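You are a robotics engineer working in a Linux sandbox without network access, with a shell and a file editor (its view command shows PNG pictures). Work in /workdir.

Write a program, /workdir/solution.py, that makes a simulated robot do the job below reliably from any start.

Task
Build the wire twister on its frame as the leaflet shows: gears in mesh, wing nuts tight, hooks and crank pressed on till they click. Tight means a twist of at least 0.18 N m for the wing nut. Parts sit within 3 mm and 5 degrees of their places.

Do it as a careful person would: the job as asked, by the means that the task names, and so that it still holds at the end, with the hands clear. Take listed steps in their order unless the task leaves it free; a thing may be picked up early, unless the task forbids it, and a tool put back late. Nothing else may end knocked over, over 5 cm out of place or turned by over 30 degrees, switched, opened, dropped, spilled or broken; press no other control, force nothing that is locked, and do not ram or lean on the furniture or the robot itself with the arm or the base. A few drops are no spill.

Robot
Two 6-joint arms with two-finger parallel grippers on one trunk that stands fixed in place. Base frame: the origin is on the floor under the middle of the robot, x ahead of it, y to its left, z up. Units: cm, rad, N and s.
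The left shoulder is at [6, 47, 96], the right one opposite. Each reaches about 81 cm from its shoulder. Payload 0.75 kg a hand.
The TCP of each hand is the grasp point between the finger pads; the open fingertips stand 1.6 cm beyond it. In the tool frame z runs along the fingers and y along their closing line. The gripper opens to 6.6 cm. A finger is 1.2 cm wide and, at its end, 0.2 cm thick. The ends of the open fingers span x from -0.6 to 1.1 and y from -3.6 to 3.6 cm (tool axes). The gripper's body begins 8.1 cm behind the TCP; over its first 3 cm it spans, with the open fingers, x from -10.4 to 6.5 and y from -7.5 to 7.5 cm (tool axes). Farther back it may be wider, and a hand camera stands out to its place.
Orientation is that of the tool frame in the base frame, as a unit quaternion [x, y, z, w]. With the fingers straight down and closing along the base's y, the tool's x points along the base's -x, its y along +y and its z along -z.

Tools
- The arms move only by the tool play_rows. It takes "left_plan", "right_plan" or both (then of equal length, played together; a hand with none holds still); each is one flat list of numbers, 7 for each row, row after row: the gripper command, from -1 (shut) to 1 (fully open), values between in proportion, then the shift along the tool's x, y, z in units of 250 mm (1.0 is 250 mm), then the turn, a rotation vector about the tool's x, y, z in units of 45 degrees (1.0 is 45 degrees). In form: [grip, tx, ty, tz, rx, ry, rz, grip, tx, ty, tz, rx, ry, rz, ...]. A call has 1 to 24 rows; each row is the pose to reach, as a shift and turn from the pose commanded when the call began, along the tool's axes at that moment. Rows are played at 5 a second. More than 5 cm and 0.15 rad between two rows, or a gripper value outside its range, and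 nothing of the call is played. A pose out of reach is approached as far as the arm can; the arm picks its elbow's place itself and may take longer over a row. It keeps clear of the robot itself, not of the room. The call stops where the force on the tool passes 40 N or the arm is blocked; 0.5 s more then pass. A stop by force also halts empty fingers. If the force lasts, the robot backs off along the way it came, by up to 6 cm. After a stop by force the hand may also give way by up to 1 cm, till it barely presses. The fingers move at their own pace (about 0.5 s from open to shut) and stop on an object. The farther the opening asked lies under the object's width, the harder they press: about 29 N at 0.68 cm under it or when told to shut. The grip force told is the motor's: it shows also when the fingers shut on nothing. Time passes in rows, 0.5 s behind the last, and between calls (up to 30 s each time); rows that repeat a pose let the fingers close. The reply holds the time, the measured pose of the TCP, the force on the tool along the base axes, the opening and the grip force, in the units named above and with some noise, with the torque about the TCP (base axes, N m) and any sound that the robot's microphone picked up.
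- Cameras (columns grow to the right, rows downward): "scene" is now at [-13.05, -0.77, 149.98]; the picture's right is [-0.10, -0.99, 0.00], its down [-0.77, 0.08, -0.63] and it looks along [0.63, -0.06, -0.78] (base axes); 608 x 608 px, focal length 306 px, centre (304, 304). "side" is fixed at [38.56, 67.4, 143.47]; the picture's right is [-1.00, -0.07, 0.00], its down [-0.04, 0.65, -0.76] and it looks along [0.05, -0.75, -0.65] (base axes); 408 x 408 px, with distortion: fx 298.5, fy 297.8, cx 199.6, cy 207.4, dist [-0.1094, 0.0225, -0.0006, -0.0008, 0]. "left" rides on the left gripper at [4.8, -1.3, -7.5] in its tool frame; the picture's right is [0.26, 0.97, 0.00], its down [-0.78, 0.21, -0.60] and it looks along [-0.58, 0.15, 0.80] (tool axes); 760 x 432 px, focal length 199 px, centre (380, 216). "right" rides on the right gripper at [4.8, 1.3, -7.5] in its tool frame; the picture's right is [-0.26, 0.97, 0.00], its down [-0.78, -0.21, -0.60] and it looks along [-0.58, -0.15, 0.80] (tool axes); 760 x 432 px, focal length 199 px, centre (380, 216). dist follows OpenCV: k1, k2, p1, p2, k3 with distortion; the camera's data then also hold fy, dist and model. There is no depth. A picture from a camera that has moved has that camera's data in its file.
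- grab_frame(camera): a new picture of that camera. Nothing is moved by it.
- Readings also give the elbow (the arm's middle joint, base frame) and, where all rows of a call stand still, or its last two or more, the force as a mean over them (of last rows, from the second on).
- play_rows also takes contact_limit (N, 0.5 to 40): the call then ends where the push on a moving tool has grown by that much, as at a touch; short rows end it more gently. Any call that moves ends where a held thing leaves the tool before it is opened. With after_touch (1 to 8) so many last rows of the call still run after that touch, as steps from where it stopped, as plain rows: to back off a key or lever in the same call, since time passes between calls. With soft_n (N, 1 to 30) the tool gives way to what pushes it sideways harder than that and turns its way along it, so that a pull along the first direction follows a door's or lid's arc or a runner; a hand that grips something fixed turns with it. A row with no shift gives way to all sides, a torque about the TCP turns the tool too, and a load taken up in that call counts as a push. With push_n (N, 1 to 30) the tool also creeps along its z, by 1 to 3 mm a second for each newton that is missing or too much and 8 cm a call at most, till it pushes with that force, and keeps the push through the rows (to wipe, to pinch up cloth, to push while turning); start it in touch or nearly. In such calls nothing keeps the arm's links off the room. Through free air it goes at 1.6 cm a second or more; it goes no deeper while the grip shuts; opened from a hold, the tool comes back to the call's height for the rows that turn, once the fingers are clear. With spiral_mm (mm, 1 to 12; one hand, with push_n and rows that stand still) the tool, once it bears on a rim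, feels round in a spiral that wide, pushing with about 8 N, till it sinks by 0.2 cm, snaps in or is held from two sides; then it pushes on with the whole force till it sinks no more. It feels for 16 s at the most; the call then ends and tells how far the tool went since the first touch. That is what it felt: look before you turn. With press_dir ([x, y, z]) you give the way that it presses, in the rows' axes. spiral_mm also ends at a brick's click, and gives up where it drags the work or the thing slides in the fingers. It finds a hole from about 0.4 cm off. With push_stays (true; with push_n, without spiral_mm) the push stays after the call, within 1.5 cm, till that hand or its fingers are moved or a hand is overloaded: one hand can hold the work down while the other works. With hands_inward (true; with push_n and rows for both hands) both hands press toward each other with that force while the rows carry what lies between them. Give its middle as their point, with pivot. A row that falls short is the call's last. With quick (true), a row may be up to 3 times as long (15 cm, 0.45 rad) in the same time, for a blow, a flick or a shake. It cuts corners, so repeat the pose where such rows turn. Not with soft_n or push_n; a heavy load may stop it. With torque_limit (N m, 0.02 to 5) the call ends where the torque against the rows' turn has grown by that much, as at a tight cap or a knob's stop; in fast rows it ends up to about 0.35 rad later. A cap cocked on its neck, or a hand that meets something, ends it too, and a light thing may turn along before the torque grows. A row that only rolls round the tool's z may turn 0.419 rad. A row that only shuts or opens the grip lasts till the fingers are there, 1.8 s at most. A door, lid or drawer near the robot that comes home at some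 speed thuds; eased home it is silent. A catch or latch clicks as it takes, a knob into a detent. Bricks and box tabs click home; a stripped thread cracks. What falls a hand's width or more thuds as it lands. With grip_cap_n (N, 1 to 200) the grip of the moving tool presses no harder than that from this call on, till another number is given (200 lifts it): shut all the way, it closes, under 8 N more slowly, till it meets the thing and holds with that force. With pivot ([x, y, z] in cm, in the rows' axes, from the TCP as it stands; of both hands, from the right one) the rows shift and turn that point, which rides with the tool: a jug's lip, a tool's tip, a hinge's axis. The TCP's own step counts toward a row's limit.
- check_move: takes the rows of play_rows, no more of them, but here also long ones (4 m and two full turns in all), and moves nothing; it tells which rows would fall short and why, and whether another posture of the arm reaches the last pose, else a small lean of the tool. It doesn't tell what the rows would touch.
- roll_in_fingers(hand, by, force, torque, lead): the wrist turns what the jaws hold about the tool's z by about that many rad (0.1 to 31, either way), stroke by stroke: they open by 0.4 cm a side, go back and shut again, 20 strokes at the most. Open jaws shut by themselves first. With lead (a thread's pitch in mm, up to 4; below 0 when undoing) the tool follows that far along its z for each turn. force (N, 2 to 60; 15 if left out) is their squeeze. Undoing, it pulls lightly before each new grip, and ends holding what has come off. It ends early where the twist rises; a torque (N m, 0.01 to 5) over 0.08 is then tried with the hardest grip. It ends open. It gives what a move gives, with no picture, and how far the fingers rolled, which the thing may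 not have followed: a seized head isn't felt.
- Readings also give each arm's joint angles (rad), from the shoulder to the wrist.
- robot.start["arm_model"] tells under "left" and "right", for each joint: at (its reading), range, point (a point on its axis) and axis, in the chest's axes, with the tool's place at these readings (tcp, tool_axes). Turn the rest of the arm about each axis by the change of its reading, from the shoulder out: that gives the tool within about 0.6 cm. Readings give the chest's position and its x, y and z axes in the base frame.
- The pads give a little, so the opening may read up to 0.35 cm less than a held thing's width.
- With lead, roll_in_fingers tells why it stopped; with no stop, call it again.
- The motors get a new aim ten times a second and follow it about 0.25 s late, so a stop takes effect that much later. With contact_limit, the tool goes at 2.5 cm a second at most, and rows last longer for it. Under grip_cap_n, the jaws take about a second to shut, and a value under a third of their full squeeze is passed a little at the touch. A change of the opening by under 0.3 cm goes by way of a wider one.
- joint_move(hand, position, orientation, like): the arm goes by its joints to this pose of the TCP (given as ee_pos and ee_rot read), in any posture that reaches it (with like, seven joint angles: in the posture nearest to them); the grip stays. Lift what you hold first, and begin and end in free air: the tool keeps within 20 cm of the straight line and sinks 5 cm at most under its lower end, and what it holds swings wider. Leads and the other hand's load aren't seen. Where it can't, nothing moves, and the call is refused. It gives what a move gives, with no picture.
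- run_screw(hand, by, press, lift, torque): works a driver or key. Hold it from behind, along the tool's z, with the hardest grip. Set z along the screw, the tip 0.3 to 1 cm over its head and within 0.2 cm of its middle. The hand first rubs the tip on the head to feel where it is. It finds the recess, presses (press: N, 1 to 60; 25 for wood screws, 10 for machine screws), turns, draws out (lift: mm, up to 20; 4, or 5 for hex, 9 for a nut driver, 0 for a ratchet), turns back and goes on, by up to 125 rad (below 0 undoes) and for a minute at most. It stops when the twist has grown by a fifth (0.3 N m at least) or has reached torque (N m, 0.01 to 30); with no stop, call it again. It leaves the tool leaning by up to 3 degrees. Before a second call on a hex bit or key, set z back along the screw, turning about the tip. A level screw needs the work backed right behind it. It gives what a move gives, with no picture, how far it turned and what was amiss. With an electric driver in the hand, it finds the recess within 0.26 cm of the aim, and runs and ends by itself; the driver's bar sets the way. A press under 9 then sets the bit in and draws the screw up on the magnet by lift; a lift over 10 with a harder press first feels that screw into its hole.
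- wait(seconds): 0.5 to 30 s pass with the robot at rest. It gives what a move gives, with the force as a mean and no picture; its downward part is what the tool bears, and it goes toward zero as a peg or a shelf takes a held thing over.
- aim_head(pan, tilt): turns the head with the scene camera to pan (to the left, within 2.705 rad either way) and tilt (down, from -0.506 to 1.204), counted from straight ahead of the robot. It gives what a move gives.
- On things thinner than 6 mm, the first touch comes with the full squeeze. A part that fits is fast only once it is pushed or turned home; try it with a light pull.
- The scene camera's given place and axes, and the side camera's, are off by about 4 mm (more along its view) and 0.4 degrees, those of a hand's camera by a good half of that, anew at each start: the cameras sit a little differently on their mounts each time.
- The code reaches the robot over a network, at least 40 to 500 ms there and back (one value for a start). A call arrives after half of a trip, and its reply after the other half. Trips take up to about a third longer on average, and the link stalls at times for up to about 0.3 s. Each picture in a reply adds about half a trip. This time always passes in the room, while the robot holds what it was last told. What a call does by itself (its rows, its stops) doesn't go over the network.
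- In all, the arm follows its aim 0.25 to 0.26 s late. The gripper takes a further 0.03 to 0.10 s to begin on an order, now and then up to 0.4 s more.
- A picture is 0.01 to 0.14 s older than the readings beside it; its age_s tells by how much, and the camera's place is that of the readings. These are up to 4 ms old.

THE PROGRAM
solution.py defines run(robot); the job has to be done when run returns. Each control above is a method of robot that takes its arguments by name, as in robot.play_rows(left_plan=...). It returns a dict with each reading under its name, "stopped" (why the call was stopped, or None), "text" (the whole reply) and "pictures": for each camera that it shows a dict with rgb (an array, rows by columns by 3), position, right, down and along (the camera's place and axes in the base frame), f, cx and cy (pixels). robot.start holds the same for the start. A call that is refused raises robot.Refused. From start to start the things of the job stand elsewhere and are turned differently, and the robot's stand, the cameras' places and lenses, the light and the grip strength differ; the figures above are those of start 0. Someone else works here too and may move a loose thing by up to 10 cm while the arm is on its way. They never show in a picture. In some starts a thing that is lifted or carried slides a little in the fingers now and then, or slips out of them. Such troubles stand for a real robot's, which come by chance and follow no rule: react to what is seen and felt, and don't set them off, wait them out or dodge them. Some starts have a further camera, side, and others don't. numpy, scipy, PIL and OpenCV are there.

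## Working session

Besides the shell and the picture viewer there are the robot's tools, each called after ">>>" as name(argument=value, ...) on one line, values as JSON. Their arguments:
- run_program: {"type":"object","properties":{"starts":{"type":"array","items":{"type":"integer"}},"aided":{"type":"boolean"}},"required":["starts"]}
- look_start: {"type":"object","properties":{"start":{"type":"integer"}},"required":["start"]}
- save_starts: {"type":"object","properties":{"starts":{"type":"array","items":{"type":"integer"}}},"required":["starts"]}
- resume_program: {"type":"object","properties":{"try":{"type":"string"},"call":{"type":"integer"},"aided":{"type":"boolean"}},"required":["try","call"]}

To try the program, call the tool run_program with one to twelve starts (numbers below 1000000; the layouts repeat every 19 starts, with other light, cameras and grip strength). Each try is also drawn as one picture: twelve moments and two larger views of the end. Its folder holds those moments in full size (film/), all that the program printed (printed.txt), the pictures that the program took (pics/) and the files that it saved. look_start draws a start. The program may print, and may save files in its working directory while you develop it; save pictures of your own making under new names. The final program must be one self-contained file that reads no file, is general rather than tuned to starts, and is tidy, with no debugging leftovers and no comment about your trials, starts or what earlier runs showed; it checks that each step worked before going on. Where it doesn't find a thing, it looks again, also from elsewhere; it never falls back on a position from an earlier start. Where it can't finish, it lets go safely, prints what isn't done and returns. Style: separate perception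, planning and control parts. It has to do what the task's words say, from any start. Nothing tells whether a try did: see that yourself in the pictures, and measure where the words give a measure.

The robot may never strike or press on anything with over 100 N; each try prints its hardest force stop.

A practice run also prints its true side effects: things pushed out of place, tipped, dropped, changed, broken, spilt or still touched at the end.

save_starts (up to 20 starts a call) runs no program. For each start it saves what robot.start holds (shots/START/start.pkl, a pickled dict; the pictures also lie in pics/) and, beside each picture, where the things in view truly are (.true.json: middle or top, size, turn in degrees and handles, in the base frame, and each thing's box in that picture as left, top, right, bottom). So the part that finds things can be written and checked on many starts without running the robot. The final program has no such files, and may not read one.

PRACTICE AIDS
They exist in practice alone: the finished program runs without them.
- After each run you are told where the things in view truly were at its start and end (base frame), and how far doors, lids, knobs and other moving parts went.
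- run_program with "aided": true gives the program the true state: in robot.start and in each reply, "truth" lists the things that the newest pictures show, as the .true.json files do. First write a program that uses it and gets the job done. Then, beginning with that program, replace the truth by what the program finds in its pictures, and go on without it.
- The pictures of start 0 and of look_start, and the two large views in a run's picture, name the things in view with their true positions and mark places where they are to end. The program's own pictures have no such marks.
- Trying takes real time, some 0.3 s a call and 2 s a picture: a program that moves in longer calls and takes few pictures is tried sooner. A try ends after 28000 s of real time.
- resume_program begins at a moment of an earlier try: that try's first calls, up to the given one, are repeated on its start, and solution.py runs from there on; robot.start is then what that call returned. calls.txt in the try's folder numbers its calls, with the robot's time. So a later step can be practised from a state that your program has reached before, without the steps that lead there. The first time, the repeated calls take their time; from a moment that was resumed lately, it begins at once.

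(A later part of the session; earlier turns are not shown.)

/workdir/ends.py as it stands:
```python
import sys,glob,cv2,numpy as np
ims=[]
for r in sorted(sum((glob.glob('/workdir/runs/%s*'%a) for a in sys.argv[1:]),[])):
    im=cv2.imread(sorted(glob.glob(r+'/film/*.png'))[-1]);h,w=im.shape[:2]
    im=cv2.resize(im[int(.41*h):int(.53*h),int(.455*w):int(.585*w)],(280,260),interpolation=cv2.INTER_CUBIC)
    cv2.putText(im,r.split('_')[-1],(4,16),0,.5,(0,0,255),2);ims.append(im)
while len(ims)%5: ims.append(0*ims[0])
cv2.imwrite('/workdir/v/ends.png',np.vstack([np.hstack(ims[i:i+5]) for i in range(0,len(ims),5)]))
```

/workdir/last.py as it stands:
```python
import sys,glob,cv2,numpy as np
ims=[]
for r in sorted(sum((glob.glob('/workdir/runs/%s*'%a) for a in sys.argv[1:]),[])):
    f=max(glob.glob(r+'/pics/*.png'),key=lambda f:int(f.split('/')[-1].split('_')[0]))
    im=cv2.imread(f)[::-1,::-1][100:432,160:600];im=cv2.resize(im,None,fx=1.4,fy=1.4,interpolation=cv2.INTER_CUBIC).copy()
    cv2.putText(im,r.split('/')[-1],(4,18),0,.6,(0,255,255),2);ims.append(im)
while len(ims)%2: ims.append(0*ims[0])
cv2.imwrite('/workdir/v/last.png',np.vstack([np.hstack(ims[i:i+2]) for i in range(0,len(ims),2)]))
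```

>>> run_program(starts=[65,66,67,68,69,70,71,72,73,74])

```text
start 65: the program ran to its end; ended at 1847 s after 814 calls; force stops 0; side effects: none; picture: runs/042_start65/film.png
truly, at the start (base frame, cm): flanged bush middle [40.9, 21.1, 75.5], turned -114.0 degrees; flanged bush middle [38.8, 16.5, 75.5], turned -114.0 degrees; flanged bush middle [36.8, 12.0, 75.5], turned -114.0 degrees; flanged bush middle [34.8, 7.4, 75.5], turned -114.0 degrees; flanged bush middle [32.7, 2.8, 75.5], turned -114.0 degrees; large gear middle [63.2, -22.0, 76.6], turned -70.0 degrees; small gear middle [53.5, -24.1, 77.0], turned -70.0 degrees; small gear middle [58.7, -28.3, 77.0], turned -70.0 degrees; small gear middle [57.5, -35.0, 77.0], turned -70.0 degrees; crank gear middle [66.2, -30.3, 77.0], turned -70.0 degrees; spacer sleeve middle [51.1, 26.9, 75.1], turned -84.0 degrees; spacer sleeve middle [58.9, 33.3, 75.1], turned -54.0 degrees; gear cover middle [60.1, 15.2, 75.2], turned -97.0 degrees; wing nut middle [43.6, -15.8, 75.0], turned -95.0 degrees; wing nut middle [43.2, -27.9, 75.0], turned -153.0 degrees; wire hook middle [54.0, -46.7, 76.1], turned -102.0 degrees
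truly, at the end (base frame, cm): flanged bush middle [56.2, 0.7, 76.3], turned -76.0 degrees; flanged bush middle [52.8, -5.7, 76.3], turned -78.0 degrees; flanged bush middle [60.1, -5.5, 76.3], turned -133.0 degrees; flanged bush middle [56.6, -8.3, 76.3], turned -137.0 degrees; flanged bush middle [56.4, -3.5, 76.3], turned -133.0 degrees; large gear middle [56.4, -3.5, 77.8], turned -54.0 degrees; small gear middle [52.8, -5.7, 78.2], turned -48.0 degrees; small gear middle [56.2, 0.8, 78.2], turned 14.0 degrees; small gear middle [60.1, -5.5, 78.2], turned -75.0 degrees; crank gear middle [56.6, -8.3, 78.2], turned -18.0 degrees; spacer sleeve middle [61.0, 1.7, 77.7], turned -160.0 degrees; spacer sleeve middle [52.0, -11.8, 77.7], turned -36.0 degrees; gear cover middle [56.4, -4.9, 80.0], turned -88.0 degrees; wing nut middle [52.0, -11.9, 80.6], turned -49.0 degrees; wing nut middle [60.9, 1.7, 80.6], turned -113.0 degrees; wire hook middle [56.2, 0.8, 81.9], turned -89.0 degrees
Setback: the left arm was stopped on its way.
The wire twister is built.

start 66: the program ran to its end; ended at 3563 s after 1486 calls; force stops 0; side effects: none; picture: runs/042_start66/film.png
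truly, at the start (base frame, cm): flanged bush middle [40.6, 20.0, 75.5], turned -93.0 degrees; flanged bush middle [40.3, 15.0, 75.5], turned -93.0 degrees; flanged bush middle [40.1, 10.0, 75.5], turned -93.0 degrees; flanged bush middle [39.8, 5.0, 75.5], turned -93.0 degrees; flanged bush middle [39.6, 0.0, 75.5], turned -93.0 degrees; large gear middle [68.0, -24.5, 76.6], turned -84.0 degrees; small gear middle [58.1, -24.1, 77.0], turned -84.0 degrees; small gear middle [62.1, -29.5, 77.0], turned -84.0 degrees; small gear middle [59.3, -35.7, 77.0], turned -84.0 degrees; crank gear middle [68.9, -33.3, 77.0], turned -84.0 degrees; spacer sleeve middle [46.9, 15.8, 75.1], turned -112.0 degrees; spacer sleeve middle [63.0, 32.5, 75.1], turned -91.0 degrees; gear cover middle [57.8, 16.3, 75.2], turned -92.0 degrees; wing nut middle [44.3, -11.9, 75.0], turned -95.0 degrees; wing nut middle [46.6, -19.9, 75.0], turned -138.0 degrees; wire hook middle [47.7, -45.7, 76.1], turned -81.0 degrees
truly, at the end (base frame, cm): flanged bush middle [52.8, -5.6, 76.3], turned -63.0 degrees; flanged bush middle [56.5, -3.6, 76.3], turned -106.0 degrees; flanged bush middle [60.1, -5.7, 76.3], turned -112.0 degrees; flanged bush middle [56.5, -8.4, 76.3], turned -82.0 degrees; flanged bush middle [56.6, 0.7, 76.3], turned -63.0 degrees; large gear middle [56.5, -3.6, 77.8], turned -63.0 degrees; small gear middle [56.6, 0.8, 78.2], turned -13.0 degrees; small gear middle [60.1, -5.7, 78.2], turned -65.0 degrees; small gear middle [52.8, -5.6, 78.2], turned -73.0 degrees; crank gear middle [56.5, -8.4, 78.2], turned -35.0 degrees; spacer sleeve middle [51.7, -11.7, 77.7], turned -158.0 degrees; spacer sleeve middle [61.3, 1.4, 77.7], turned -157.0 degrees; gear cover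 middle [56.5, -5.0, 80.0], turned -91.0 degrees; wing nut middle [51.7, -11.7, 80.6], turned -61.0 degrees; wing nut middle [61.3, 1.5, 80.6], turned 50.0 degrees; wire hook middle [60.1, -5.7, 81.9], turned -65.0 degrees
Setback: a bush is not where it was seen.
Setback: a cover is not where it was seen.
Setback: the far wing nut has not stayed in its place.
Setback: the fingers have missed a wing nut.
The wire twister is built.

start 67: the program ran to its end; ended at 1927 s after 828 calls; force stops 0; side effects: none; picture: runs/042_start67/film.png
truly, at the start (base frame, cm): flanged bush middle [36.1, 28.7, 75.5], turned -78.0 degrees; flanged bush middle [37.1, 23.8, 75.5], turned -78.0 degrees; flanged bush middle [38.1, 18.9, 75.5], turned -78.0 degrees; flanged bush middle [39.2, 14.1, 75.5], turned -78.0 degrees; flanged bush middle [40.2, 9.2, 75.5], turned -78.0 degrees; large gear middle [69.7, -24.4, 76.6], turned -89.0 degrees; small gear middle [59.9, -23.3, 77.0], turned -89.0 degrees; small gear middle [63.4, -29.0, 77.0], turned -89.0 degrees; small gear middle [60.2, -34.9, 77.0], turned -89.0 degrees; crank gear middle [70.0, -33.2, 77.0], turned -89.0 degrees; spacer sleeve middle [50.1, 17.6, 75.1], turned -107.0 degrees; spacer sleeve middle [57.8, 32.9, 75.1], turned -59.0 degrees; gear cover middle [60.9, 16.6, 75.2], turned -97.0 degrees; wing nut middle [34.9, -14.7, 75.0], turned -86.0 degrees; wing nut middle [49.9, -23.3, 75.0], turned -81.0 degrees; wire hook middle [46.6, -34.9, 76.1], turned -113.0 degrees
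truly, at the end (base frame, cm): flanged bush middle [56.6, 1.1, 76.3], turned -130.0 degrees; flanged bush middle [52.9, -5.2, 76.3], turned -38.0 degrees; flanged bush middle [56.6, -3.1, 76.3], turned -125.0 degrees; flanged bush middle [60.2, -5.3, 76.3], turned -100.0 degrees; flanged bush middle [56.6, -8.0, 76.3], turned -101.0 degrees; large gear middle [56.6, -3.2, 77.8], turned -67.0 degrees; small gear middle [52.9, -5.2, 78.2], turned -67.0 degrees; small gear middle [60.2, -5.3, 78.2], turned -56.0 degrees; small gear middle [56.6, 1.1, 78.2], turned -79.0 degrees; crank gear middle [56.6, -8.0, 78.2], turned -31.0 degrees; spacer sleeve middle [61.4, 1.9, 77.7], turned -154.0 degrees; spacer sleeve middle [51.9, -11.2, 77.7], turned -65.0 degrees; gear cover middle [56.6, -4.6, 80.0], turned -90.0 degrees; wing nut middle [61.4, 1.9, 80.6], turned 52.0 degrees; wing nut middle [51.8, -11.3, 80.6], turned -58.0 degrees; wire hook middle [60.2, -5.3, 81.9], turned -9.0 degrees
Setback: a wing nut is not where it was seen.
The wire twister is built.

start 68: the program ran to its end; ended at 1820 s after 803 calls; force stops 0; side effects: none; picture: runs/042_start68/film.png
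truly, at the start (base frame, cm): flanged bush middle [35.2, 14.4, 75.5], turned -73.0 degrees; flanged bush middle [36.7, 9.6, 75.5], turned -73.0 degrees; flanged bush middle [38.1, 4.8, 75.5], turned -73.0 degrees; flanged bush middle [39.5, 0.0, 75.5], turned -73.0 degrees; flanged bush middle [40.9, -4.8, 75.5], turned -73.0 degrees; large gear middle [69.8, -25.1, 76.6], turned -99.0 degrees; small gear middle [60.3, -22.2, 77.0], turned -99.0 degrees; small gear middle [62.8, -28.5, 77.0], turned -99.0 degrees; small gear middle [58.6, -33.7, 77.0], turned -99.0 degrees; crank gear middle [68.5, -33.8, 77.0], turned -99.0 degrees; spacer sleeve middle [46.6, 24.6, 75.1], turned -128.0 degrees; spacer sleeve middle [63.5, 29.9, 75.1], turned -128.0 degrees; gear cover middle [56.0, 15.8, 75.2], turned -93.0 degrees; wing nut middle [37.1, -11.2, 75.0], turned -48.0 degrees; wing nut middle [43.6, -16.8, 75.0], turned -133.0 degrees; wire hook middle [55.6, -46.4, 76.1], turned -73.0 degrees
truly, at the end (base frame, cm): flanged bush middle [57.1, 1.4, 76.3], turned -109.0 degrees; flanged bush middle [60.3, -5.3, 76.3], turned -102.0 degrees; flanged bush middle [56.4, -7.7, 76.3], turned -99.0 degrees; flanged bush middle [56.8, -2.9, 76.3], turned -80.0 degrees; flanged bush middle [53.0, -4.7, 76.3], turned -84.0 degrees; large gear middle [56.8, -2.9, 77.8], turned -84.0 degrees; small gear middle [57.1, 1.4, 78.2], turned -92.0 degrees; small gear middle [60.4, -5.2, 78.2], turned -72.0 degrees; small gear middle [53.0, -4.7, 78.2], turned -79.0 degrees; crank gear middle [56.4, -7.7, 78.2], turned -42.0 degrees; spacer sleeve middle [51.4, -10.7, 77.7], turned 172.0 degrees; spacer sleeve middle [61.9, 1.8, 77.7], turned 144.0 degrees; gear cover middle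 [56.7, -4.4, 80.0], turned -94.0 degrees; wing nut middle [51.5, -10.7, 80.6], turned -59.0 degrees; wing nut middle [61.9, 1.8, 80.6], turned 59.0 degrees; wire hook middle [57.1, 1.4, 81.9], turned 10.0 degrees
Setback: a sleeve is not where it was seen.
The wire twister is built.

start 69: the program ran to its end; ended at 1863 s after 732 calls; force stops 0; side effects: none; picture: runs/042_start69/film.png
truly, at the start (base frame, cm): flanged bush middle [33.9, 24.3, 75.5], turned -81.0 degrees; flanged bush middle [34.7, 19.4, 75.5], turned -81.0 degrees; flanged bush middle [35.5, 14.4, 75.5], turned -81.0 degrees; flanged bush middle [36.3, 9.5, 75.5], turned -81.0 degrees; flanged bush middle [37.1, 4.6, 75.5], turned -81.0 degrees; large gear middle [66.9, -23.8, 76.6], turned -96.0 degrees; small gear middle [57.3, -21.4, 77.0], turned -96.0 degrees; small gear middle [60.1, -27.5, 77.0], turned -96.0 degrees; small gear middle [56.1, -32.9, 77.0], turned -96.0 degrees; crank gear middle [66.0, -32.6, 77.0], turned -96.0 degrees; spacer sleeve middle [46.2, 29.2, 75.1], turned -116.0 degrees; spacer sleeve middle [44.6, 15.0, 75.1], turned -79.0 degrees; gear cover middle [56.0, 15.6, 75.2], turned -95.0 degrees; wing nut middle [42.1, -22.7, 75.0], turned -102.0 degrees; wing nut middle [35.2, -22.5, 75.0], turned -108.0 degrees; wire hook middle [46.3, -43.7, 76.1], turned -53.0 degrees
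truly, at the end (base frame, cm): flanged bush middle [56.6, 1.9, 76.3], turned -134.0 degrees; flanged bush middle [52.8, -4.4, 76.3], turned -136.0 degrees; flanged bush middle [56.5, -2.4, 76.3], turned -101.0 degrees; flanged bush middle [60.2, -4.5, 76.3], turned -105.0 degrees; flanged bush middle [56.5, -7.2, 76.3], turned -102.0 degrees; large gear middle [56.5, -2.4, 77.8], turned -78.0 degrees; small gear middle [60.2, -4.5, 78.2], turned -109.0 degrees; small gear middle [56.6, 1.9, 78.2], turned -27.0 degrees; small gear middle [52.8, -4.4, 78.2], turned -83.0 degrees; crank gear middle [56.5, -7.2, 78.2], turned -68.0 degrees; spacer sleeve middle [51.7, -10.5, 77.7], turned -163.0 degrees; spacer sleeve middle [61.3, 2.6, 77.7], turned -130.0 degrees; gear cover middle [56.5, -3.8, 80.0], turned -90.0 degrees; wing nut middle [51.7, -10.5, 80.6], turned -55.0 degrees; wing nut middle [61.3, 2.7, 80.6], turned 60.0 degrees; wire hook middle [52.8, -4.4, 81.9], turned -56.0 degrees
The wire twister is built.

start 70: the program ran to its end; ended at 1938 s after 805 calls; force stops 0; side effects: none; picture: runs/042_start70/film.png
truly, at the start (base frame, cm): flanged bush middle [34.6, 24.1, 75.5], turned -96.0 degrees; flanged bush middle [34.1, 19.2, 75.5], turned -96.0 degrees; flanged bush middle [33.6, 14.2, 75.5], turned -96.0 degrees; flanged bush middle [33.1, 9.2, 75.5], turned -96.0 degrees; flanged bush middle [32.6, 4.2, 75.5], turned -96.0 degrees; large gear middle [68.0, -25.0, 76.6], turned -91.0 degrees; small gear middle [58.2, -23.3, 77.0], turned -91.0 degrees; small gear middle [61.5, -29.2, 77.0], turned -91.0 degrees; small gear middle [58.0, -34.9, 77.0], turned -91.0 degrees; crank gear middle [67.8, -33.8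, 77.0], turned -91.0 degrees; spacer sleeve middle [62.6, 28.4, 75.1], turned -122.0 degrees; spacer sleeve middle [69.2, 26.1, 75.1], turned -71.0 degrees; gear cover middle [59.7, 16.9, 75.2], turned -87.0 degrees; wing nut middle [37.6, -15.1, 75.0], turned -95.0 degrees; wing nut middle [48.9, -23.2, 75.0], turned -143.0 degrees; wire hook middle [49.3, -45.9, 76.1], turned -102.0 degrees
truly, at the end (base frame, cm): flanged bush middle [56.7, 1.7, 76.3], turned -145.0 degrees; flanged bush middle [52.7, -4.6, 76.3], turned -52.0 degrees; flanged bush middle [60.1, -4.8, 76.3], turned -131.0 degrees; flanged bush middle [56.3, -7.4, 76.3], turned -127.0 degrees; flanged bush middle [56.5, -2.6, 76.3], turned -125.0 degrees; large gear middle [56.5, -2.6, 77.8], turned -72.0 degrees; small gear middle [60.1, -4.8, 78.2], turned -88.0 degrees; small gear middle [56.7, 1.7, 78.2], turned -77.0 degrees; small gear middle [52.7, -4.6, 78.2], turned -59.0 degrees; crank gear middle [56.3, -7.4, 78.2], turned -54.0 degrees; spacer sleeve middle [51.5, -10.5, 77.7], turned -166.0 degrees; spacer sleeve middle [61.4, 2.3, 77.7], turned -126.0 degrees; gear cover middle [56.4, -4.1, 80.0], turned -92.0 degrees; wing nut middle [51.5, -10.6, 80.6], turned -55.0 degrees; wing nut middle [61.4, 2.3, 80.6], turned 59.0 degrees; wire hook middle [60.1, -4.8, 81.9], turned -5.0 degrees
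Setback: a wing nut is not where it was seen.
The wire twister is built.

start 71: the program ran to its end; ended at 1685 s after 705 calls; force stops 0; side effects: none; picture: runs/042_start71/film.png
truly, at the start (base frame, cm): flanged bush middle [34.0, 21.8, 75.5], turned -69.0 degrees; flanged bush middle [35.9, 17.2, 75.5], turned -69.0 degrees; flanged bush middle [37.7, 12.5, 75.5], turned -69.0 degrees; flanged bush middle [39.5, 7.9, 75.5], turned -69.0 degrees; flanged bush middle [41.3, 3.2, 75.5], turned -69.0 degrees; large gear middle [67.2, -25.2, 76.6], turned -101.0 degrees; small gear middle [57.8, -22.0, 77.0], turned -101.0 degrees; small gear middle [60.0, -28.3, 77.0], turned -101.0 degrees; small gear middle [55.6, -33.3, 77.0], turned -101.0 degrees; crank gear middle [65.5, -33.8, 77.0], turned -101.0 degrees; spacer sleeve middle [54.5, 31.0, 75.1], turned -99.0 degrees; spacer sleeve middle [47.8, 25.6, 75.1], turned -108.0 degrees; gear cover middle [57.9, 16.5, 75.2], turned -84.0 degrees; wing nut middle [44.9, -22.1, 75.0], turned -98.0 degrees; wing nut middle [34.6, -23.6, 75.0], turned -145.0 degrees; wire hook middle [37.8, -31.1, 76.1], turned -57.0 degrees
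truly, at the end (base frame, cm): flanged bush middle [56.8, 0.8, 76.3], turned -120.0 degrees; flanged bush middle [52.8, -5.4, 76.3], turned -35.0 degrees; flanged bush middle [60.2, -5.7, 76.3], turned -96.0 degrees; flanged bush middle [56.6, -3.5, 76.3], turned -90.0 degrees; flanged bush middle [56.3, -8.3, 76.3], turned -87.0 degrees; large gear middle [56.5, -3.5, 77.8], turned -81.0 degrees; small gear middle [60.2, -5.7, 78.2], turned -72.0 degrees; small gear middle [56.8, 0.8, 78.2], turned -94.0 degrees; small gear middle [52.8, -5.4, 78.2], turned -82.0 degrees; crank gear middle [56.4, -8.3, 78.2], turned -66.0 degrees; spacer sleeve middle [61.5, 1.4, 77.7], turned -174.0 degrees; spacer sleeve middle [51.4, -11.5, 77.7], turned -150.0 degrees; gear cover middle [56.4, -4.9, 80.0], turned -93.0 degrees; wing nut middle [51.5, -11.4, 80.6], turned -63.0 degrees; wing nut middle [61.5, 1.4, 80.6], turned -177.0 degrees; wire hook middle [52.8, -5.4, 81.9], turned -102.0 degrees
The wire twister is built.

start 72: the program ran to its end; ended at 1843 s after 768 calls; force stops 0; side effects: none; picture: runs/042_start72/film.png
truly, at the start (base frame, cm): flanged bush middle [42.3, 15.2, 75.5], turned -124.0 degrees; flanged bush middle [39.6, 11.0, 75.5], turned -124.0 degrees; flanged bush middle [36.8, 6.9, 75.5], turned -124.0 degrees; flanged bush middle [34.0, 2.7, 75.5], turned -124.0 degrees; flanged bush middle [31.2, -1.4, 75.5], turned -124.0 degrees; large gear middle [67.3, -25.1, 76.6], turned -104.0 degrees; small gear middle [58.1, -21.4, 77.0], turned -104.0 degrees; small gear middle [60.0, -27.9, 77.0], turned -104.0 degrees; small gear middle [55.3, -32.7, 77.0], turned -104.0 degrees; crank gear middle [65.2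, -33.7, 77.0], turned -104.0 degrees; spacer sleeve middle [52.9, 33.5, 75.1], turned -104.0 degrees; spacer sleeve middle [64.9, 28.3, 75.1], turned -67.0 degrees; gear cover middle [59.6, 15.8, 75.2], turned -102.0 degrees; wing nut middle [33.8, -9.2, 75.0], turned -67.0 degrees; wing nut middle [42.7, -18.8, 75.0], turned -98.0 degrees; wire hook middle [47.8, -35.1, 76.1], turned -80.0 degrees
truly, at the end (base frame, cm): flanged bush middle [56.6, 1.3, 76.3], turned -94.0 degrees; flanged bush middle [60.1, -5.2, 76.3], turned -148.0 degrees; flanged bush middle [56.3, -7.8, 76.3], turned -148.0 degrees; flanged bush middle [56.5, -3.0, 76.3], turned -145.0 degrees; flanged bush middle [52.7, -5.0, 76.3], turned -137.0 degrees; large gear middle [56.4, -3.0, 77.8], turned -84.0 degrees; small gear middle [56.5, 1.3, 78.2], turned -53.0 degrees; small gear middle [60.1, -5.2, 78.2], turned -100.0 degrees; small gear middle [52.7, -5.0, 78.2], turned -111.0 degrees; crank gear middle [56.4, -7.8, 78.2], turned -60.0 degrees; spacer sleeve middle [51.5, -11.1, 77.7], turned -130.0 degrees; spacer sleeve middle [61.3, 1.9, 77.7], turned -131.0 degrees; gear cover middle [56.4, -4.4, 80.0], turned -91.0 degrees; wing nut middle [51.5, -11.1, 80.6], turned -67.0 degrees; wing nut middle [61.3, 2.0, 80.6], turned 66.0 degrees; wire hook middle [60.1, -5.2, 81.9], turned -79.0 degrees
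Setback: a wing nut is not where it was seen.
The wire twister is built.

start 73: the program ran to its end; ended at 1666 s after 748 calls; force stops 0; side effects: none; picture: runs/042_start73/film.png
truly, at the start (base frame, cm): flanged bush middle [42.1, 26.4, 75.5], turned -89.0 degrees; flanged bush middle [42.1, 21.4, 75.5], turned -89.0 degrees; flanged bush middle [42.2, 16.4, 75.5], turned -89.0 degrees; flanged bush middle [42.3, 11.4, 75.5], turned -89.0 degrees; flanged bush middle [42.4, 6.4, 75.5], turned -89.0 degrees; large gear middle [63.9, -22.7, 76.6], turned -89.0 degrees; small gear middle [54.1, -21.5, 77.0], turned -89.0 degrees; small gear middle [57.6, -27.3, 77.0], turned -89.0 degrees; small gear middle [54.3, -33.1, 77.0], turned -89.0 degrees; crank gear middle [64.1, -31.5, 77.0], turned -89.0 degrees; spacer sleeve middle [51.9, 14.5, 75.1], turned -129.0 degrees; spacer sleeve middle [54.5, 29.8, 75.1], turned -114.0 degrees; gear cover middle [62.8, 16.9, 75.2], turned -85.0 degrees; wing nut middle [44.8, -17.3, 75.0], turned -74.0 degrees; wing nut middle [39.7, -19.3, 75.0], turned -114.0 degrees; wire hook middle [45.2, -40.0, 76.1], turned -76.0 degrees
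truly, at the end (base frame, cm): flanged bush middle [56.6, 0.9, 76.3], turned -140.0 degrees; flanged bush middle [53.0, -5.5, 76.3], turned -139.0 degrees; flanged bush middle [56.7, -3.4, 76.3], turned -135.0 degrees; flanged bush middle [60.4, -5.4, 76.3], turned -94.0 degrees; flanged bush middle [56.7, -8.2, 76.3], turned -104.0 degrees; large gear middle [56.7, -3.4, 77.8], turned -71.0 degrees; small gear middle [53.0, -5.5, 78.2], turned -92.0 degrees; small gear middle [60.4, -5.4, 78.2], turned -46.0 degrees; small gear middle [56.6, 0.9, 78.2], turned -70.0 degrees; crank gear middle [56.7, -8.2, 78.2], turned -50.0 degrees; spacer sleeve middle [61.3, 1.7, 77.7], turned -174.0 degrees; spacer sleeve middle [52.1, -11.6, 77.7], turned -165.0 degrees; gear cover middle [56.6, -4.8, 80.0], turned -89.0 degrees; wing nut middle [52.0, -11.6, 80.6], turned -53.0 degrees; wing nut middle [61.3, 1.8, 80.6], turned 54.0 degrees; wire hook middle [53.0, -5.5, 81.9], turned -84.0 degrees
The wire twister is built.

start 74: the program ran to its end; ended at 2308 s after 938 calls; force stops 0; side effects: none; picture: runs/042_start74/film.png
truly, at the start (base frame, cm): flanged bush middle [39.1, 19.3, 75.5], turned -115.0 degrees; flanged bush middle [37.0, 14.7, 75.5], turned -115.0 degrees; flanged bush middle [34.9, 10.2, 75.5], turned -115.0 degrees; flanged bush middle [32.8, 5.7, 75.5], turned -115.0 degrees; flanged bush middle [30.6, 1.2, 75.5], turned -115.0 degrees; large gear middle [67.3, -22.4, 76.6], turned -87.0 degrees; small gear middle [57.4, -21.4, 77.0], turned -87.0 degrees; small gear middle [61.1, -27.0, 77.0], turned -87.0 degrees; small gear middle [57.9, -33.0, 77.0], turned -87.0 degrees; crank gear middle [67.7, -31.1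, 77.0], turned -87.0 degrees; spacer sleeve middle [47.9, 23.3, 75.1], turned -111.0 degrees; spacer sleeve middle [70.5, 18.3, 75.1], turned -101.0 degrees; gear cover middle [61.4, 15.2, 75.2], turned -90.0 degrees; wing nut middle [37.4, -17.9, 75.0], turned -104.0 degrees; wing nut middle [43.7, -17.4, 75.0], turned -86.0 degrees; wire hook middle [36.9, -36.9, 76.1], turned -103.0 degrees
truly, at the end (base frame, cm): flanged bush middle [56.4, 1.5, 76.3], turned -77.0 degrees; flanged bush middle [52.6, -4.8, 76.3], turned -167.0 degrees; flanged bush middle [60.0, -5.0, 76.3], turned -171.0 degrees; flanged bush middle [56.3, -2.8, 76.3], turned -166.0 degrees; flanged bush middle [56.2, -7.6, 76.3], turned -110.0 degrees; large gear middle [56.3, -2.8, 77.8], turned -69.0 degrees; small gear middle [59.9, -5.0, 78.2], turned -52.0 degrees; small gear middle [56.4, 1.5, 78.2], turned -79.0 degrees; small gear middle [52.6, -4.8, 78.2], turned -62.0 degrees; crank gear middle [56.2, -7.6, 78.2], turned -57.0 degrees; spacer sleeve middle [61.1, 2.2, 77.7], turned 170.0 degrees; spacer sleeve middle [51.5, -10.9, 77.7], turned -128.0 degrees; gear cover middle [56.3, -4.2, 80.0], turned -90.0 degrees; wing nut middle [61.1, 2.3, 80.6], turned 50.0 degrees; wing nut middle [51.5, -10.9, 80.6], turned -53.0 degrees; wire hook middle [52.6, -4.8, 81.9], turned -30.0 degrees
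Setback: a bush is not where it was seen.
Setback: a bush is not where it was seen.
Setback: a bush is not where it was seen.
Setback: a sleeve is not where it was seen.
The wire twister is built.
```

```bash
cd /workdir && cmp solution.py final_B.py && echo same && wc -l solution.py && python3 ends.py 042 && python3 last.py 042; ls -la v/ends.png v/last.png
```

```text
same
2544 solution.py
-rw-r--r-- 1 agent agent  871980 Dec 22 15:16 v/ends.png
-rw-r--r-- 1 agent agent 3641620 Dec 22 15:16 v/last.png
```

View /workdir/v/ends.png

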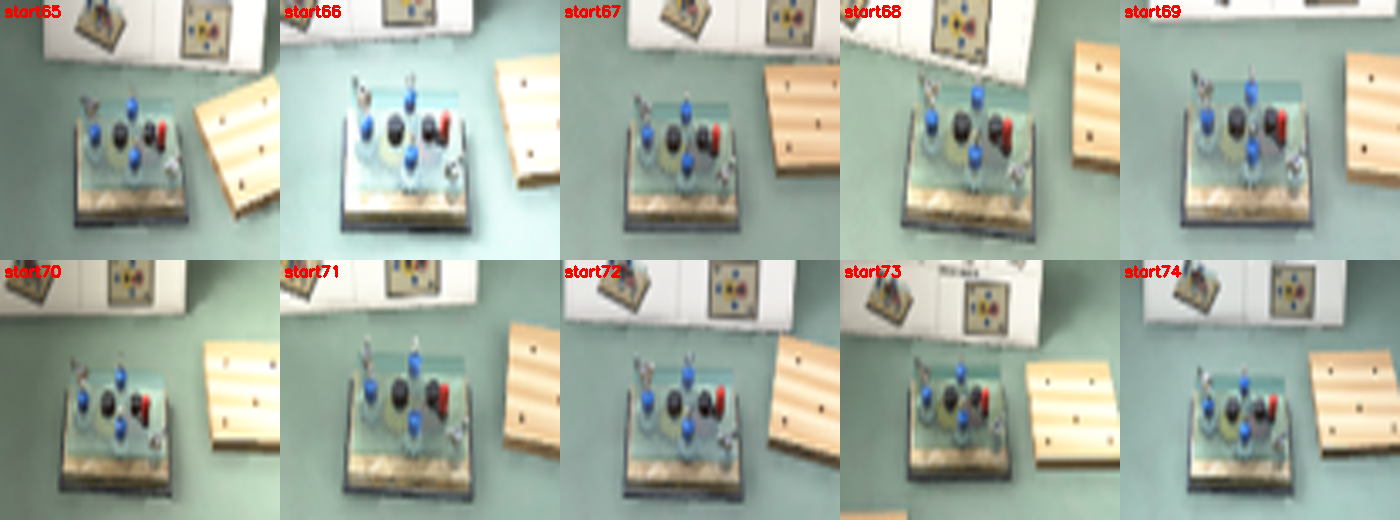

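View /workdir/v/last.png

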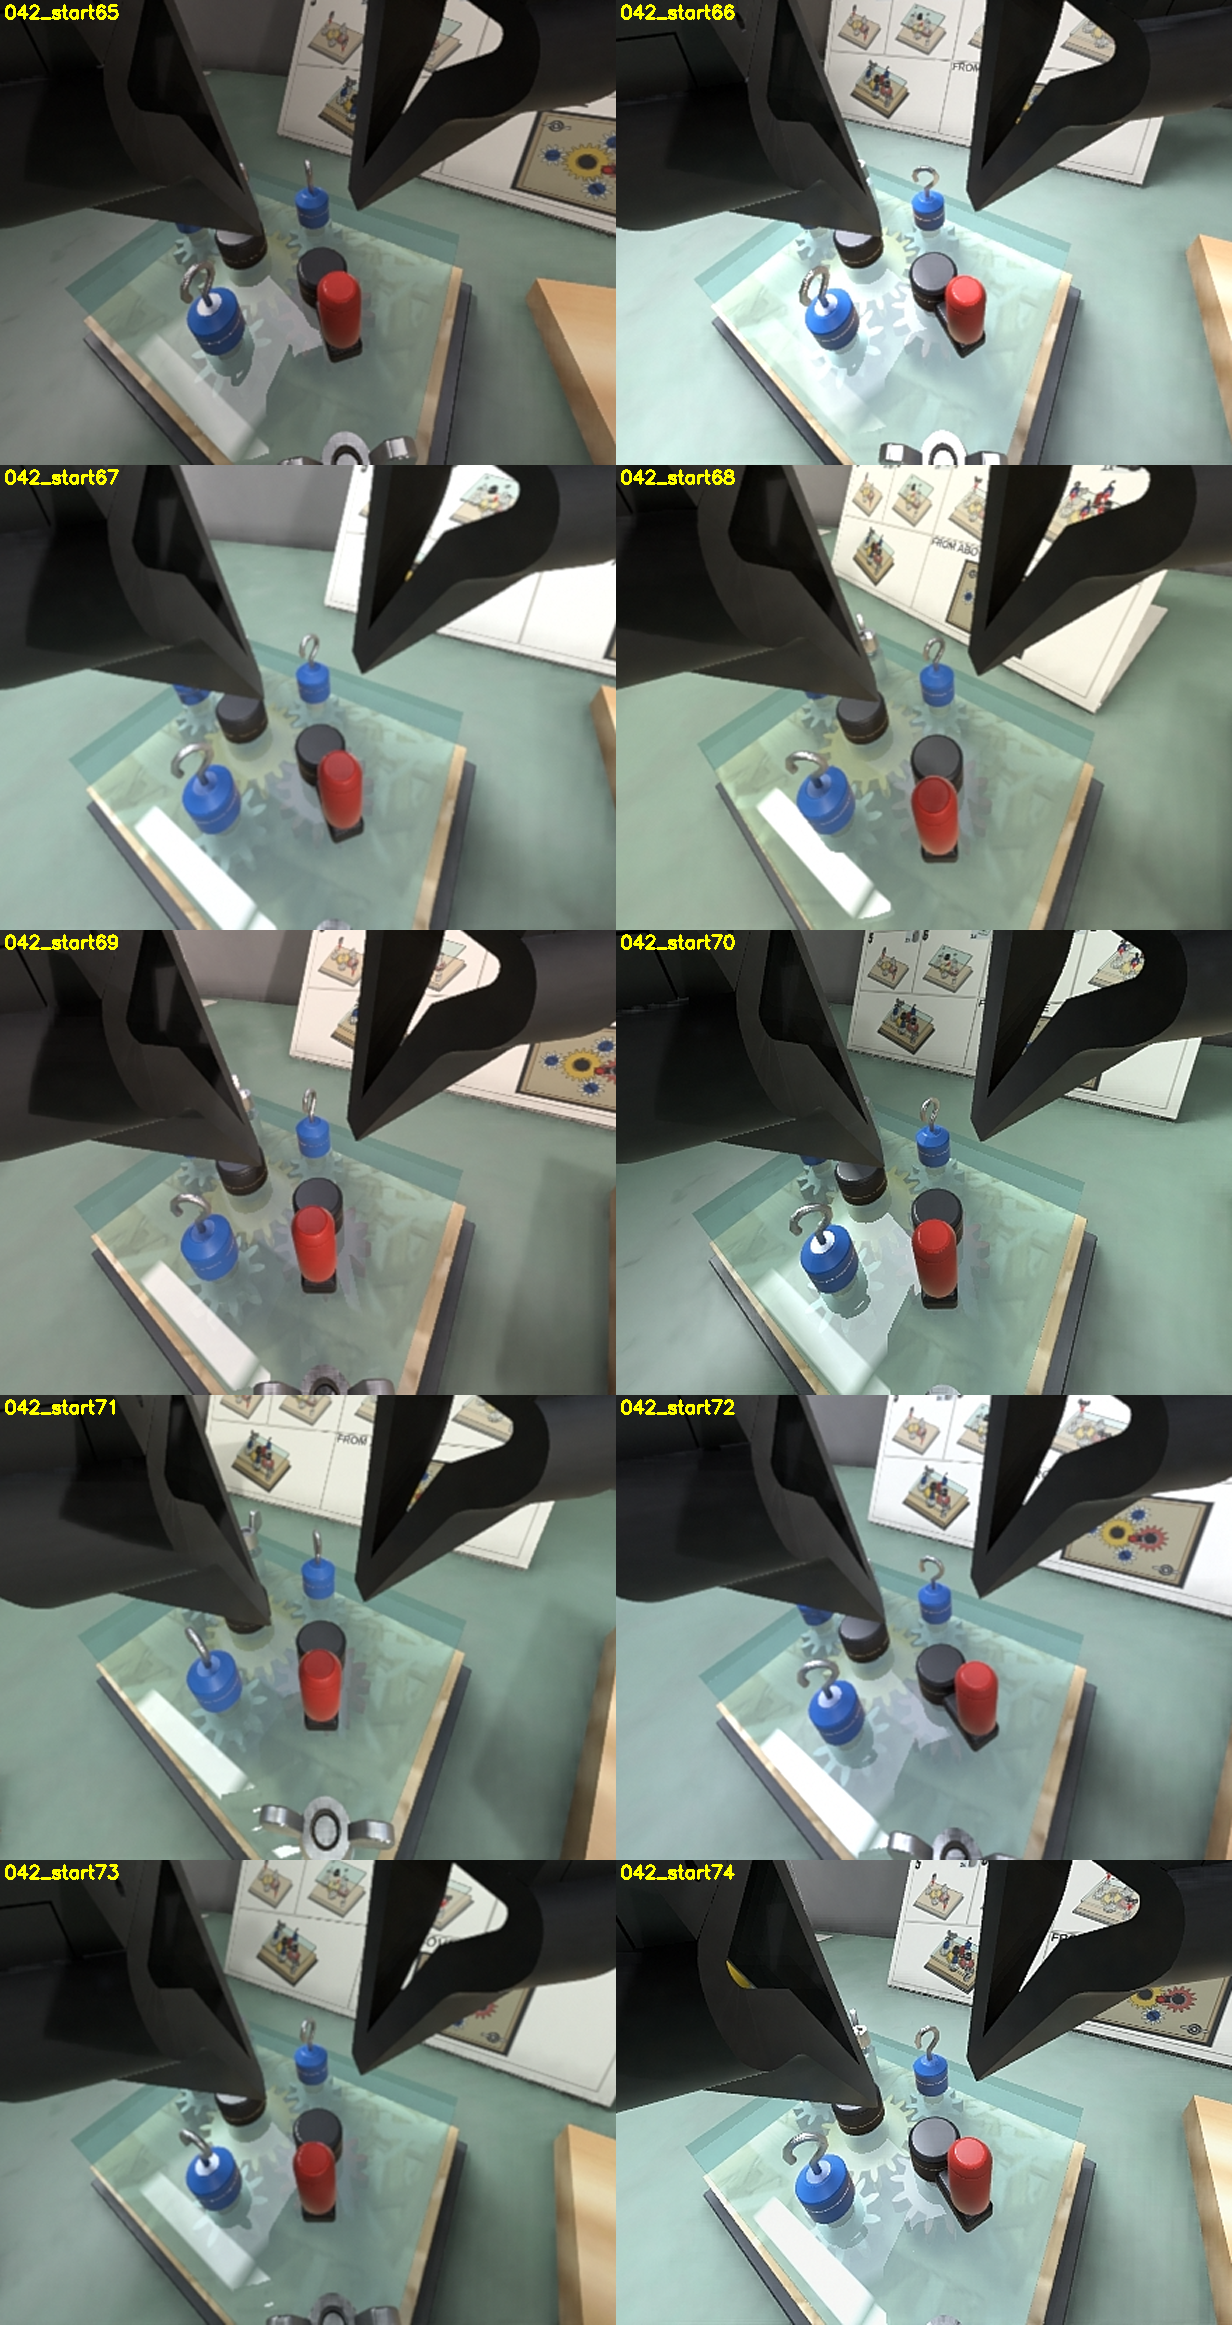

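```bash
cd /workdir && ls -d */042* 2>/dev/null; for s in 65 66; do d=$(ls -d */042*start$s* | head -1); echo "== $d"; ls $d | head; cat $d/printed.txt | head -40; done; cat seq.py
```

```text
runs/042_start65
runs/042_start66
runs/042_start67
runs/042_start68
runs/042_start69
runs/042_start70
runs/042_start71
runs/042_start72
runs/042_start73
runs/042_start74
== runs/042_start65
calls.txt
film
film.png
pics
printed.txt
solution.py
Setback: the left arm was stopped on its way.
The wire twister is built.
== runs/042_start66
calls.txt
film
film.png
pics
printed.txt
solution.py
Setback: a bush is not where it was seen.
Setback: a cover is not where it was seen.
Setback: the far wing nut has not stayed in its place.
Setback: the fingers have missed a wing nut.
The wire twister is built.
import sys,glob,json,numpy as np
def seq(r):
    out=[]
    for f in sorted(glob.glob('/workdir/runs/%s/pics/*.json'%r),key=lambda f:int(f.split('/')[-1].split('_')[0])):
        p=json.load(open(f));ray=np.array(p['along'])-.33*np.array(p['down']);c=np.array(p['position']);t=c+ray*(75-c[2])/ray[2]
        out.append((f.split('/')[-1][:-5],c,t))
    return out
if __name__=='__main__':
    for r in sys.argv[1:]:
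        S=seq(r);print(r)
        # print the pictures just before each later survey
        hi=[abs(c[2]-101)<2.5 and (abs(c[1]+28)<3) for _,c,_ in S]
        for i in range(30,len(S)-2):
            if hi[i] and hi[i+1] and not hi[i-1]:
                print('  ',' | '.join('%s z%.0f ->%.0f,%.0f'%(n,c[2],*t[:2]) for n,c,t in S[i-4:i+1]))
```

```bash
cd /workdir && grep -n "stopped on its way\|has not stayed\|have missed" solution.py
```

```text
1848:            raise Setback(f"the {self.side} arm was stopped on its way")
2303:            raise Setback(f"the fingers have missed a {kind.shape.name}")
2440:                raise Setback(f"the {slot.name} has not stayed in its place")
```

```bash
cd /workdir && sed -n 1825,1860p solution.py; echo ......; sed -n 2285,2310p solution.py; echo ......; sed -n 2420,2450p solution.py; python3 seq.py 042_start65 042_start66 042_start74; head -5 runs/042_start65/calls.txt; grep -v "play_rows\|grab_frame" runs/042_start65/calls.txt | head -40; grep -i "stop" runs/042_start65/calls.txt | head
```

```text
            last = joints
        aims += aims[-1:] * dwell
        if pushes is None:
            aims.append(self.aim_for(last))
        return self.play(aims, **options), heading

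    def move(self, *goals, step=2.5, **options):
        """Goes through these true poses on straight lines."""
        poses = [tool for start, end in zip((self.tool,) + goals, goals) for tool in straight(start, end, step)]
        return self.trace([self.model.joints_for(tool) for tool in poses], **options)[0]

    def rise(self, passing_height, extra=0.0):
        """Goes straight up to the height that the rule asks for."""
        lack = passing_height(self.tool) - self.tool[2, 3] + extra
        if lack > 0.3:
            self.move(lifted(self.model, self.tool, lack))

    def travel(self, goal, passing_height, step=3.5):
        """Goes to the goal, passing at the height that the rule asks for."""
        if not self.aim_is_known:
            self.rise(passing_height, 2.0)
            self.jump(lifted(self.model, self.tool, 2))
        if not self.trace(plan_route(self.model, self.tool, goal, passing_height, step))[0]:
            raise Setback(f"the {self.side} arm was stopped on its way")

    def jump(self, goal):
        """Goes to a pose in free air by the robot's own joint move, which also resets the aim."""
        aim = self.aim_for(self.model.joints_for(goal))
        like = np.insert(solve_joints(self.side, aim) * JOINT_SIGNS[self.side], 2, 0)
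        try:
            reply = self.robot.joint_move(hand=self.side, position=aim[:3, 3].tolist(), like=like.tolist(),
                                          orientation=Rotation.from_matrix(aim[:3, :3]).as_quat().tolist())
        except self.robot.Refused:
            return False
        self.aim, self.aim_is_known = aim, True
        self.take_in(reply)
......
        """Looks at the part from above and from close by, brings the fingers round it and closes them."""
        part, kind = transfer.part, transfer.part.kind
        hand.grip = min(transfer.width + SPARE_OPENING, FULL_OPENING)
        views = [self.lookout.look(hand, apply(transfer.grasp(), BETWEEN_TIPS), transfer.grasp()[:3, :3], 17)]
        self.lookout.confirm(part, views, 1.0, 0.52)
        hover = 3.0 if part.astray else min(kind.height - kind.tips, 2.6) + 0.9
        hand.move(*(transfer.drawn_back(transfer.grasp(), distance) for distance in (hover + 1, hover)))
        self.lookout.confirm(part, views + [hand.shoot().view()], 0.4, 0.4)
        hand.settle(transfer.drawn_back(transfer.grasp(), hover - 0.5), 0.15, 0.4, 2)
        hand.settle(transfer.grasp(), 0.15, 0.18, 12)
        if np.linalg.norm(hand.miss(transfer.grasp())[:3]) > 0.35:
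            raise Setback(f"the fingers do not get round a {kind.shape.name}")
        if kind is NUTS and lean_of(part.place) > 45 * DEG:  # one of its wings lies right on the ground
            hand.lower(raised(transfer.grasp(), -0.15), 0.8)
        hand.set_grip(0)
        transfer.held = inverse(hand.tool) @ part.place
        transfer.held[1, 3] = inverse(transfer.hold)[1, 3]
        if not hand.holds(transfer.width, 0.35):
            raise Setback(f"the fingers have missed a {kind.shape.name}")

    def grip(self, transfer):
        """Takes hold of the part; returns the hand. A hold that has failed is remembered."""
        hand = self.lookout.use(transfer.side)
        try:
            self.close_on(hand, transfer)
        except Setback:
......
    def restock(self, slot):
        """Brings the record of the loose parts up to date, so that there is a part for this slot."""
        bench, kind = self.bench, slot.kind
        if bench.lacks(kind) and bench.lost is not None:
            self.recover(slot, False)
        if bench.stale or bench.lacks(kind):
            self.lookout.survey()
        if not (slot in bench.built or bench.stock(kind)):
            self.recover(slot, True)
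        if not (slot in bench.built or bench.stock(kind)):
            raise DeadEnd(f"a {kind.shape.name} is nowhere to be found")

    def install(self, slot):
        """Fills the slot, and sees that the part stays there."""
        self.restock(slot)
        if slot not in self.bench.built:
            self.fetch(slot)
            hand = self.hands[self.carried.side]
            self.insert(slot)
            if not self.accept(slot, self.lookout.sight_slot(hand, slot)):
                raise Setback(f"the {slot.name} has not stayed in its place")

    def draw_frame(self, goal):
        """Slides the frame over the table to this place, by the knob of its cover."""
        bench, cover = self.bench, self.bench.fitted(COVERS).place
        for _ in range(3):
            if spacing(bench.frame, goal) < 2.2:
                return
            shift = (goal - bench.frame)[:3, 3] * LEVEL
            knob = Part(COVERS, bench.frame @ cover)
            transfer = best_transfer(self.models, bench, [knob], shifted(knob.place, shift), True)
042_start65
042_start66
   098_left z102 ->33,11 | 101_left z101 ->42,11 | 103_left z101 ->54,11 | 105_left z99 ->68,12 | 109_right z102 ->42,-30
   188_left z86 ->41,13 | 191_left z88 ->40,5 | 195_left z85 ->39,5 | 198_left z86 ->41,5 | 203_right z101 ->42,-29
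   257_right z90 ->41,6 | 259_right z86 ->40,6 | 265_right z86 ->57,-8 | 278_right z87 ->58,-7 | 282_right z101 ->42,-29
   336_right z88 ->41,12 | 338_right z84 ->40,11 | 344_right z86 ->62,-4 | 353_right z86 ->63,-3 | 356_right z101 ->42,-29
   410_right z86 ->41,17 | 412_right z82 ->41,17 | 419_right z84 ->59,-1 | 432_right z84 ->60,-0 | 435_right z101 ->42,-29
   487_left z86 ->40,19 | 489_left z82 ->40,18 | 497_left z84 ->55,-8 | 505_left z85 ->56,-9 | 509_right z101 ->42,-29
   951_left z96 ->58,18 | 953_left z85 ->63,16 | 956_left z84 ->63,16 | 959_left z84 ->63,15 | 963_right z102 ->42,-29
   1206_left z95 ->62,18 | 1208_left z89 ->54,23 | 1211_left z84 ->53,24 | 1214_left z88 ->56,25 | 1218_right z102 ->42,-29
   1273_left z88 ->54,20 | 1277_left z89 ->56,23 | 1280_left z84 ->55,24 | 1283_left z87 ->58,25 | 1287_right z101 ->42,-29
042_start74
   107_left z97 ->32,1 | 110_left z88 ->31,1 | 113_left z85 ->30,1 | 117_left z86 ->32,0 | 122_right z101 ->43,-31
   192_left z98 ->36,10 | 194_left z88 ->35,10 | 197_left z86 ->34,10 | 201_left z86 ->36,10 | 205_right z101 ->43,-31
   272_left z98 ->34,6 | 274_left z88 ->33,5 | 277_left z86 ->32,5 | 280_left z86 ->34,5 | 285_right z101 ->42,-31
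   498_left z98 ->49,24 | 500_left z90 ->45,32 | 503_left z88 ->44,30 | 506_left z86 ->45,32 | 510_right z101 ->43,-31
1 1.8 s joint_move
2 3.3 s joint_move
3 4.5 s aim_head
4 4.5 s grab_frame
5 11.4 s play_rows
1 1.8 s joint_move
2 3.3 s joint_move
3 4.5 s aim_head
20 42.7 s joint_move
43 95.3 s joint_move
50 108.9 s joint_move
59 126.0 s joint_move
68 141.9 s joint_move
77 157.7 s joint_move
86 176.5 s joint_move
148 289.4 s joint_move
191 370.5 s joint_move
286 543.6 s joint_move
321 618.3 s joint_move
341 656.4 s joint_move
355 682.3 s joint_move
359 691.2 s joint_move
428 871.1 s joint_move
536 1178.8 s joint_move
546 1200.5 s joint_move
570 1247.8 s joint_move
588 1282.6 s joint_move
692 1610.2 s joint_move
702 1630.3 s joint_move
724 1673.9 s joint_move
814 1846.8 s joint_move
```

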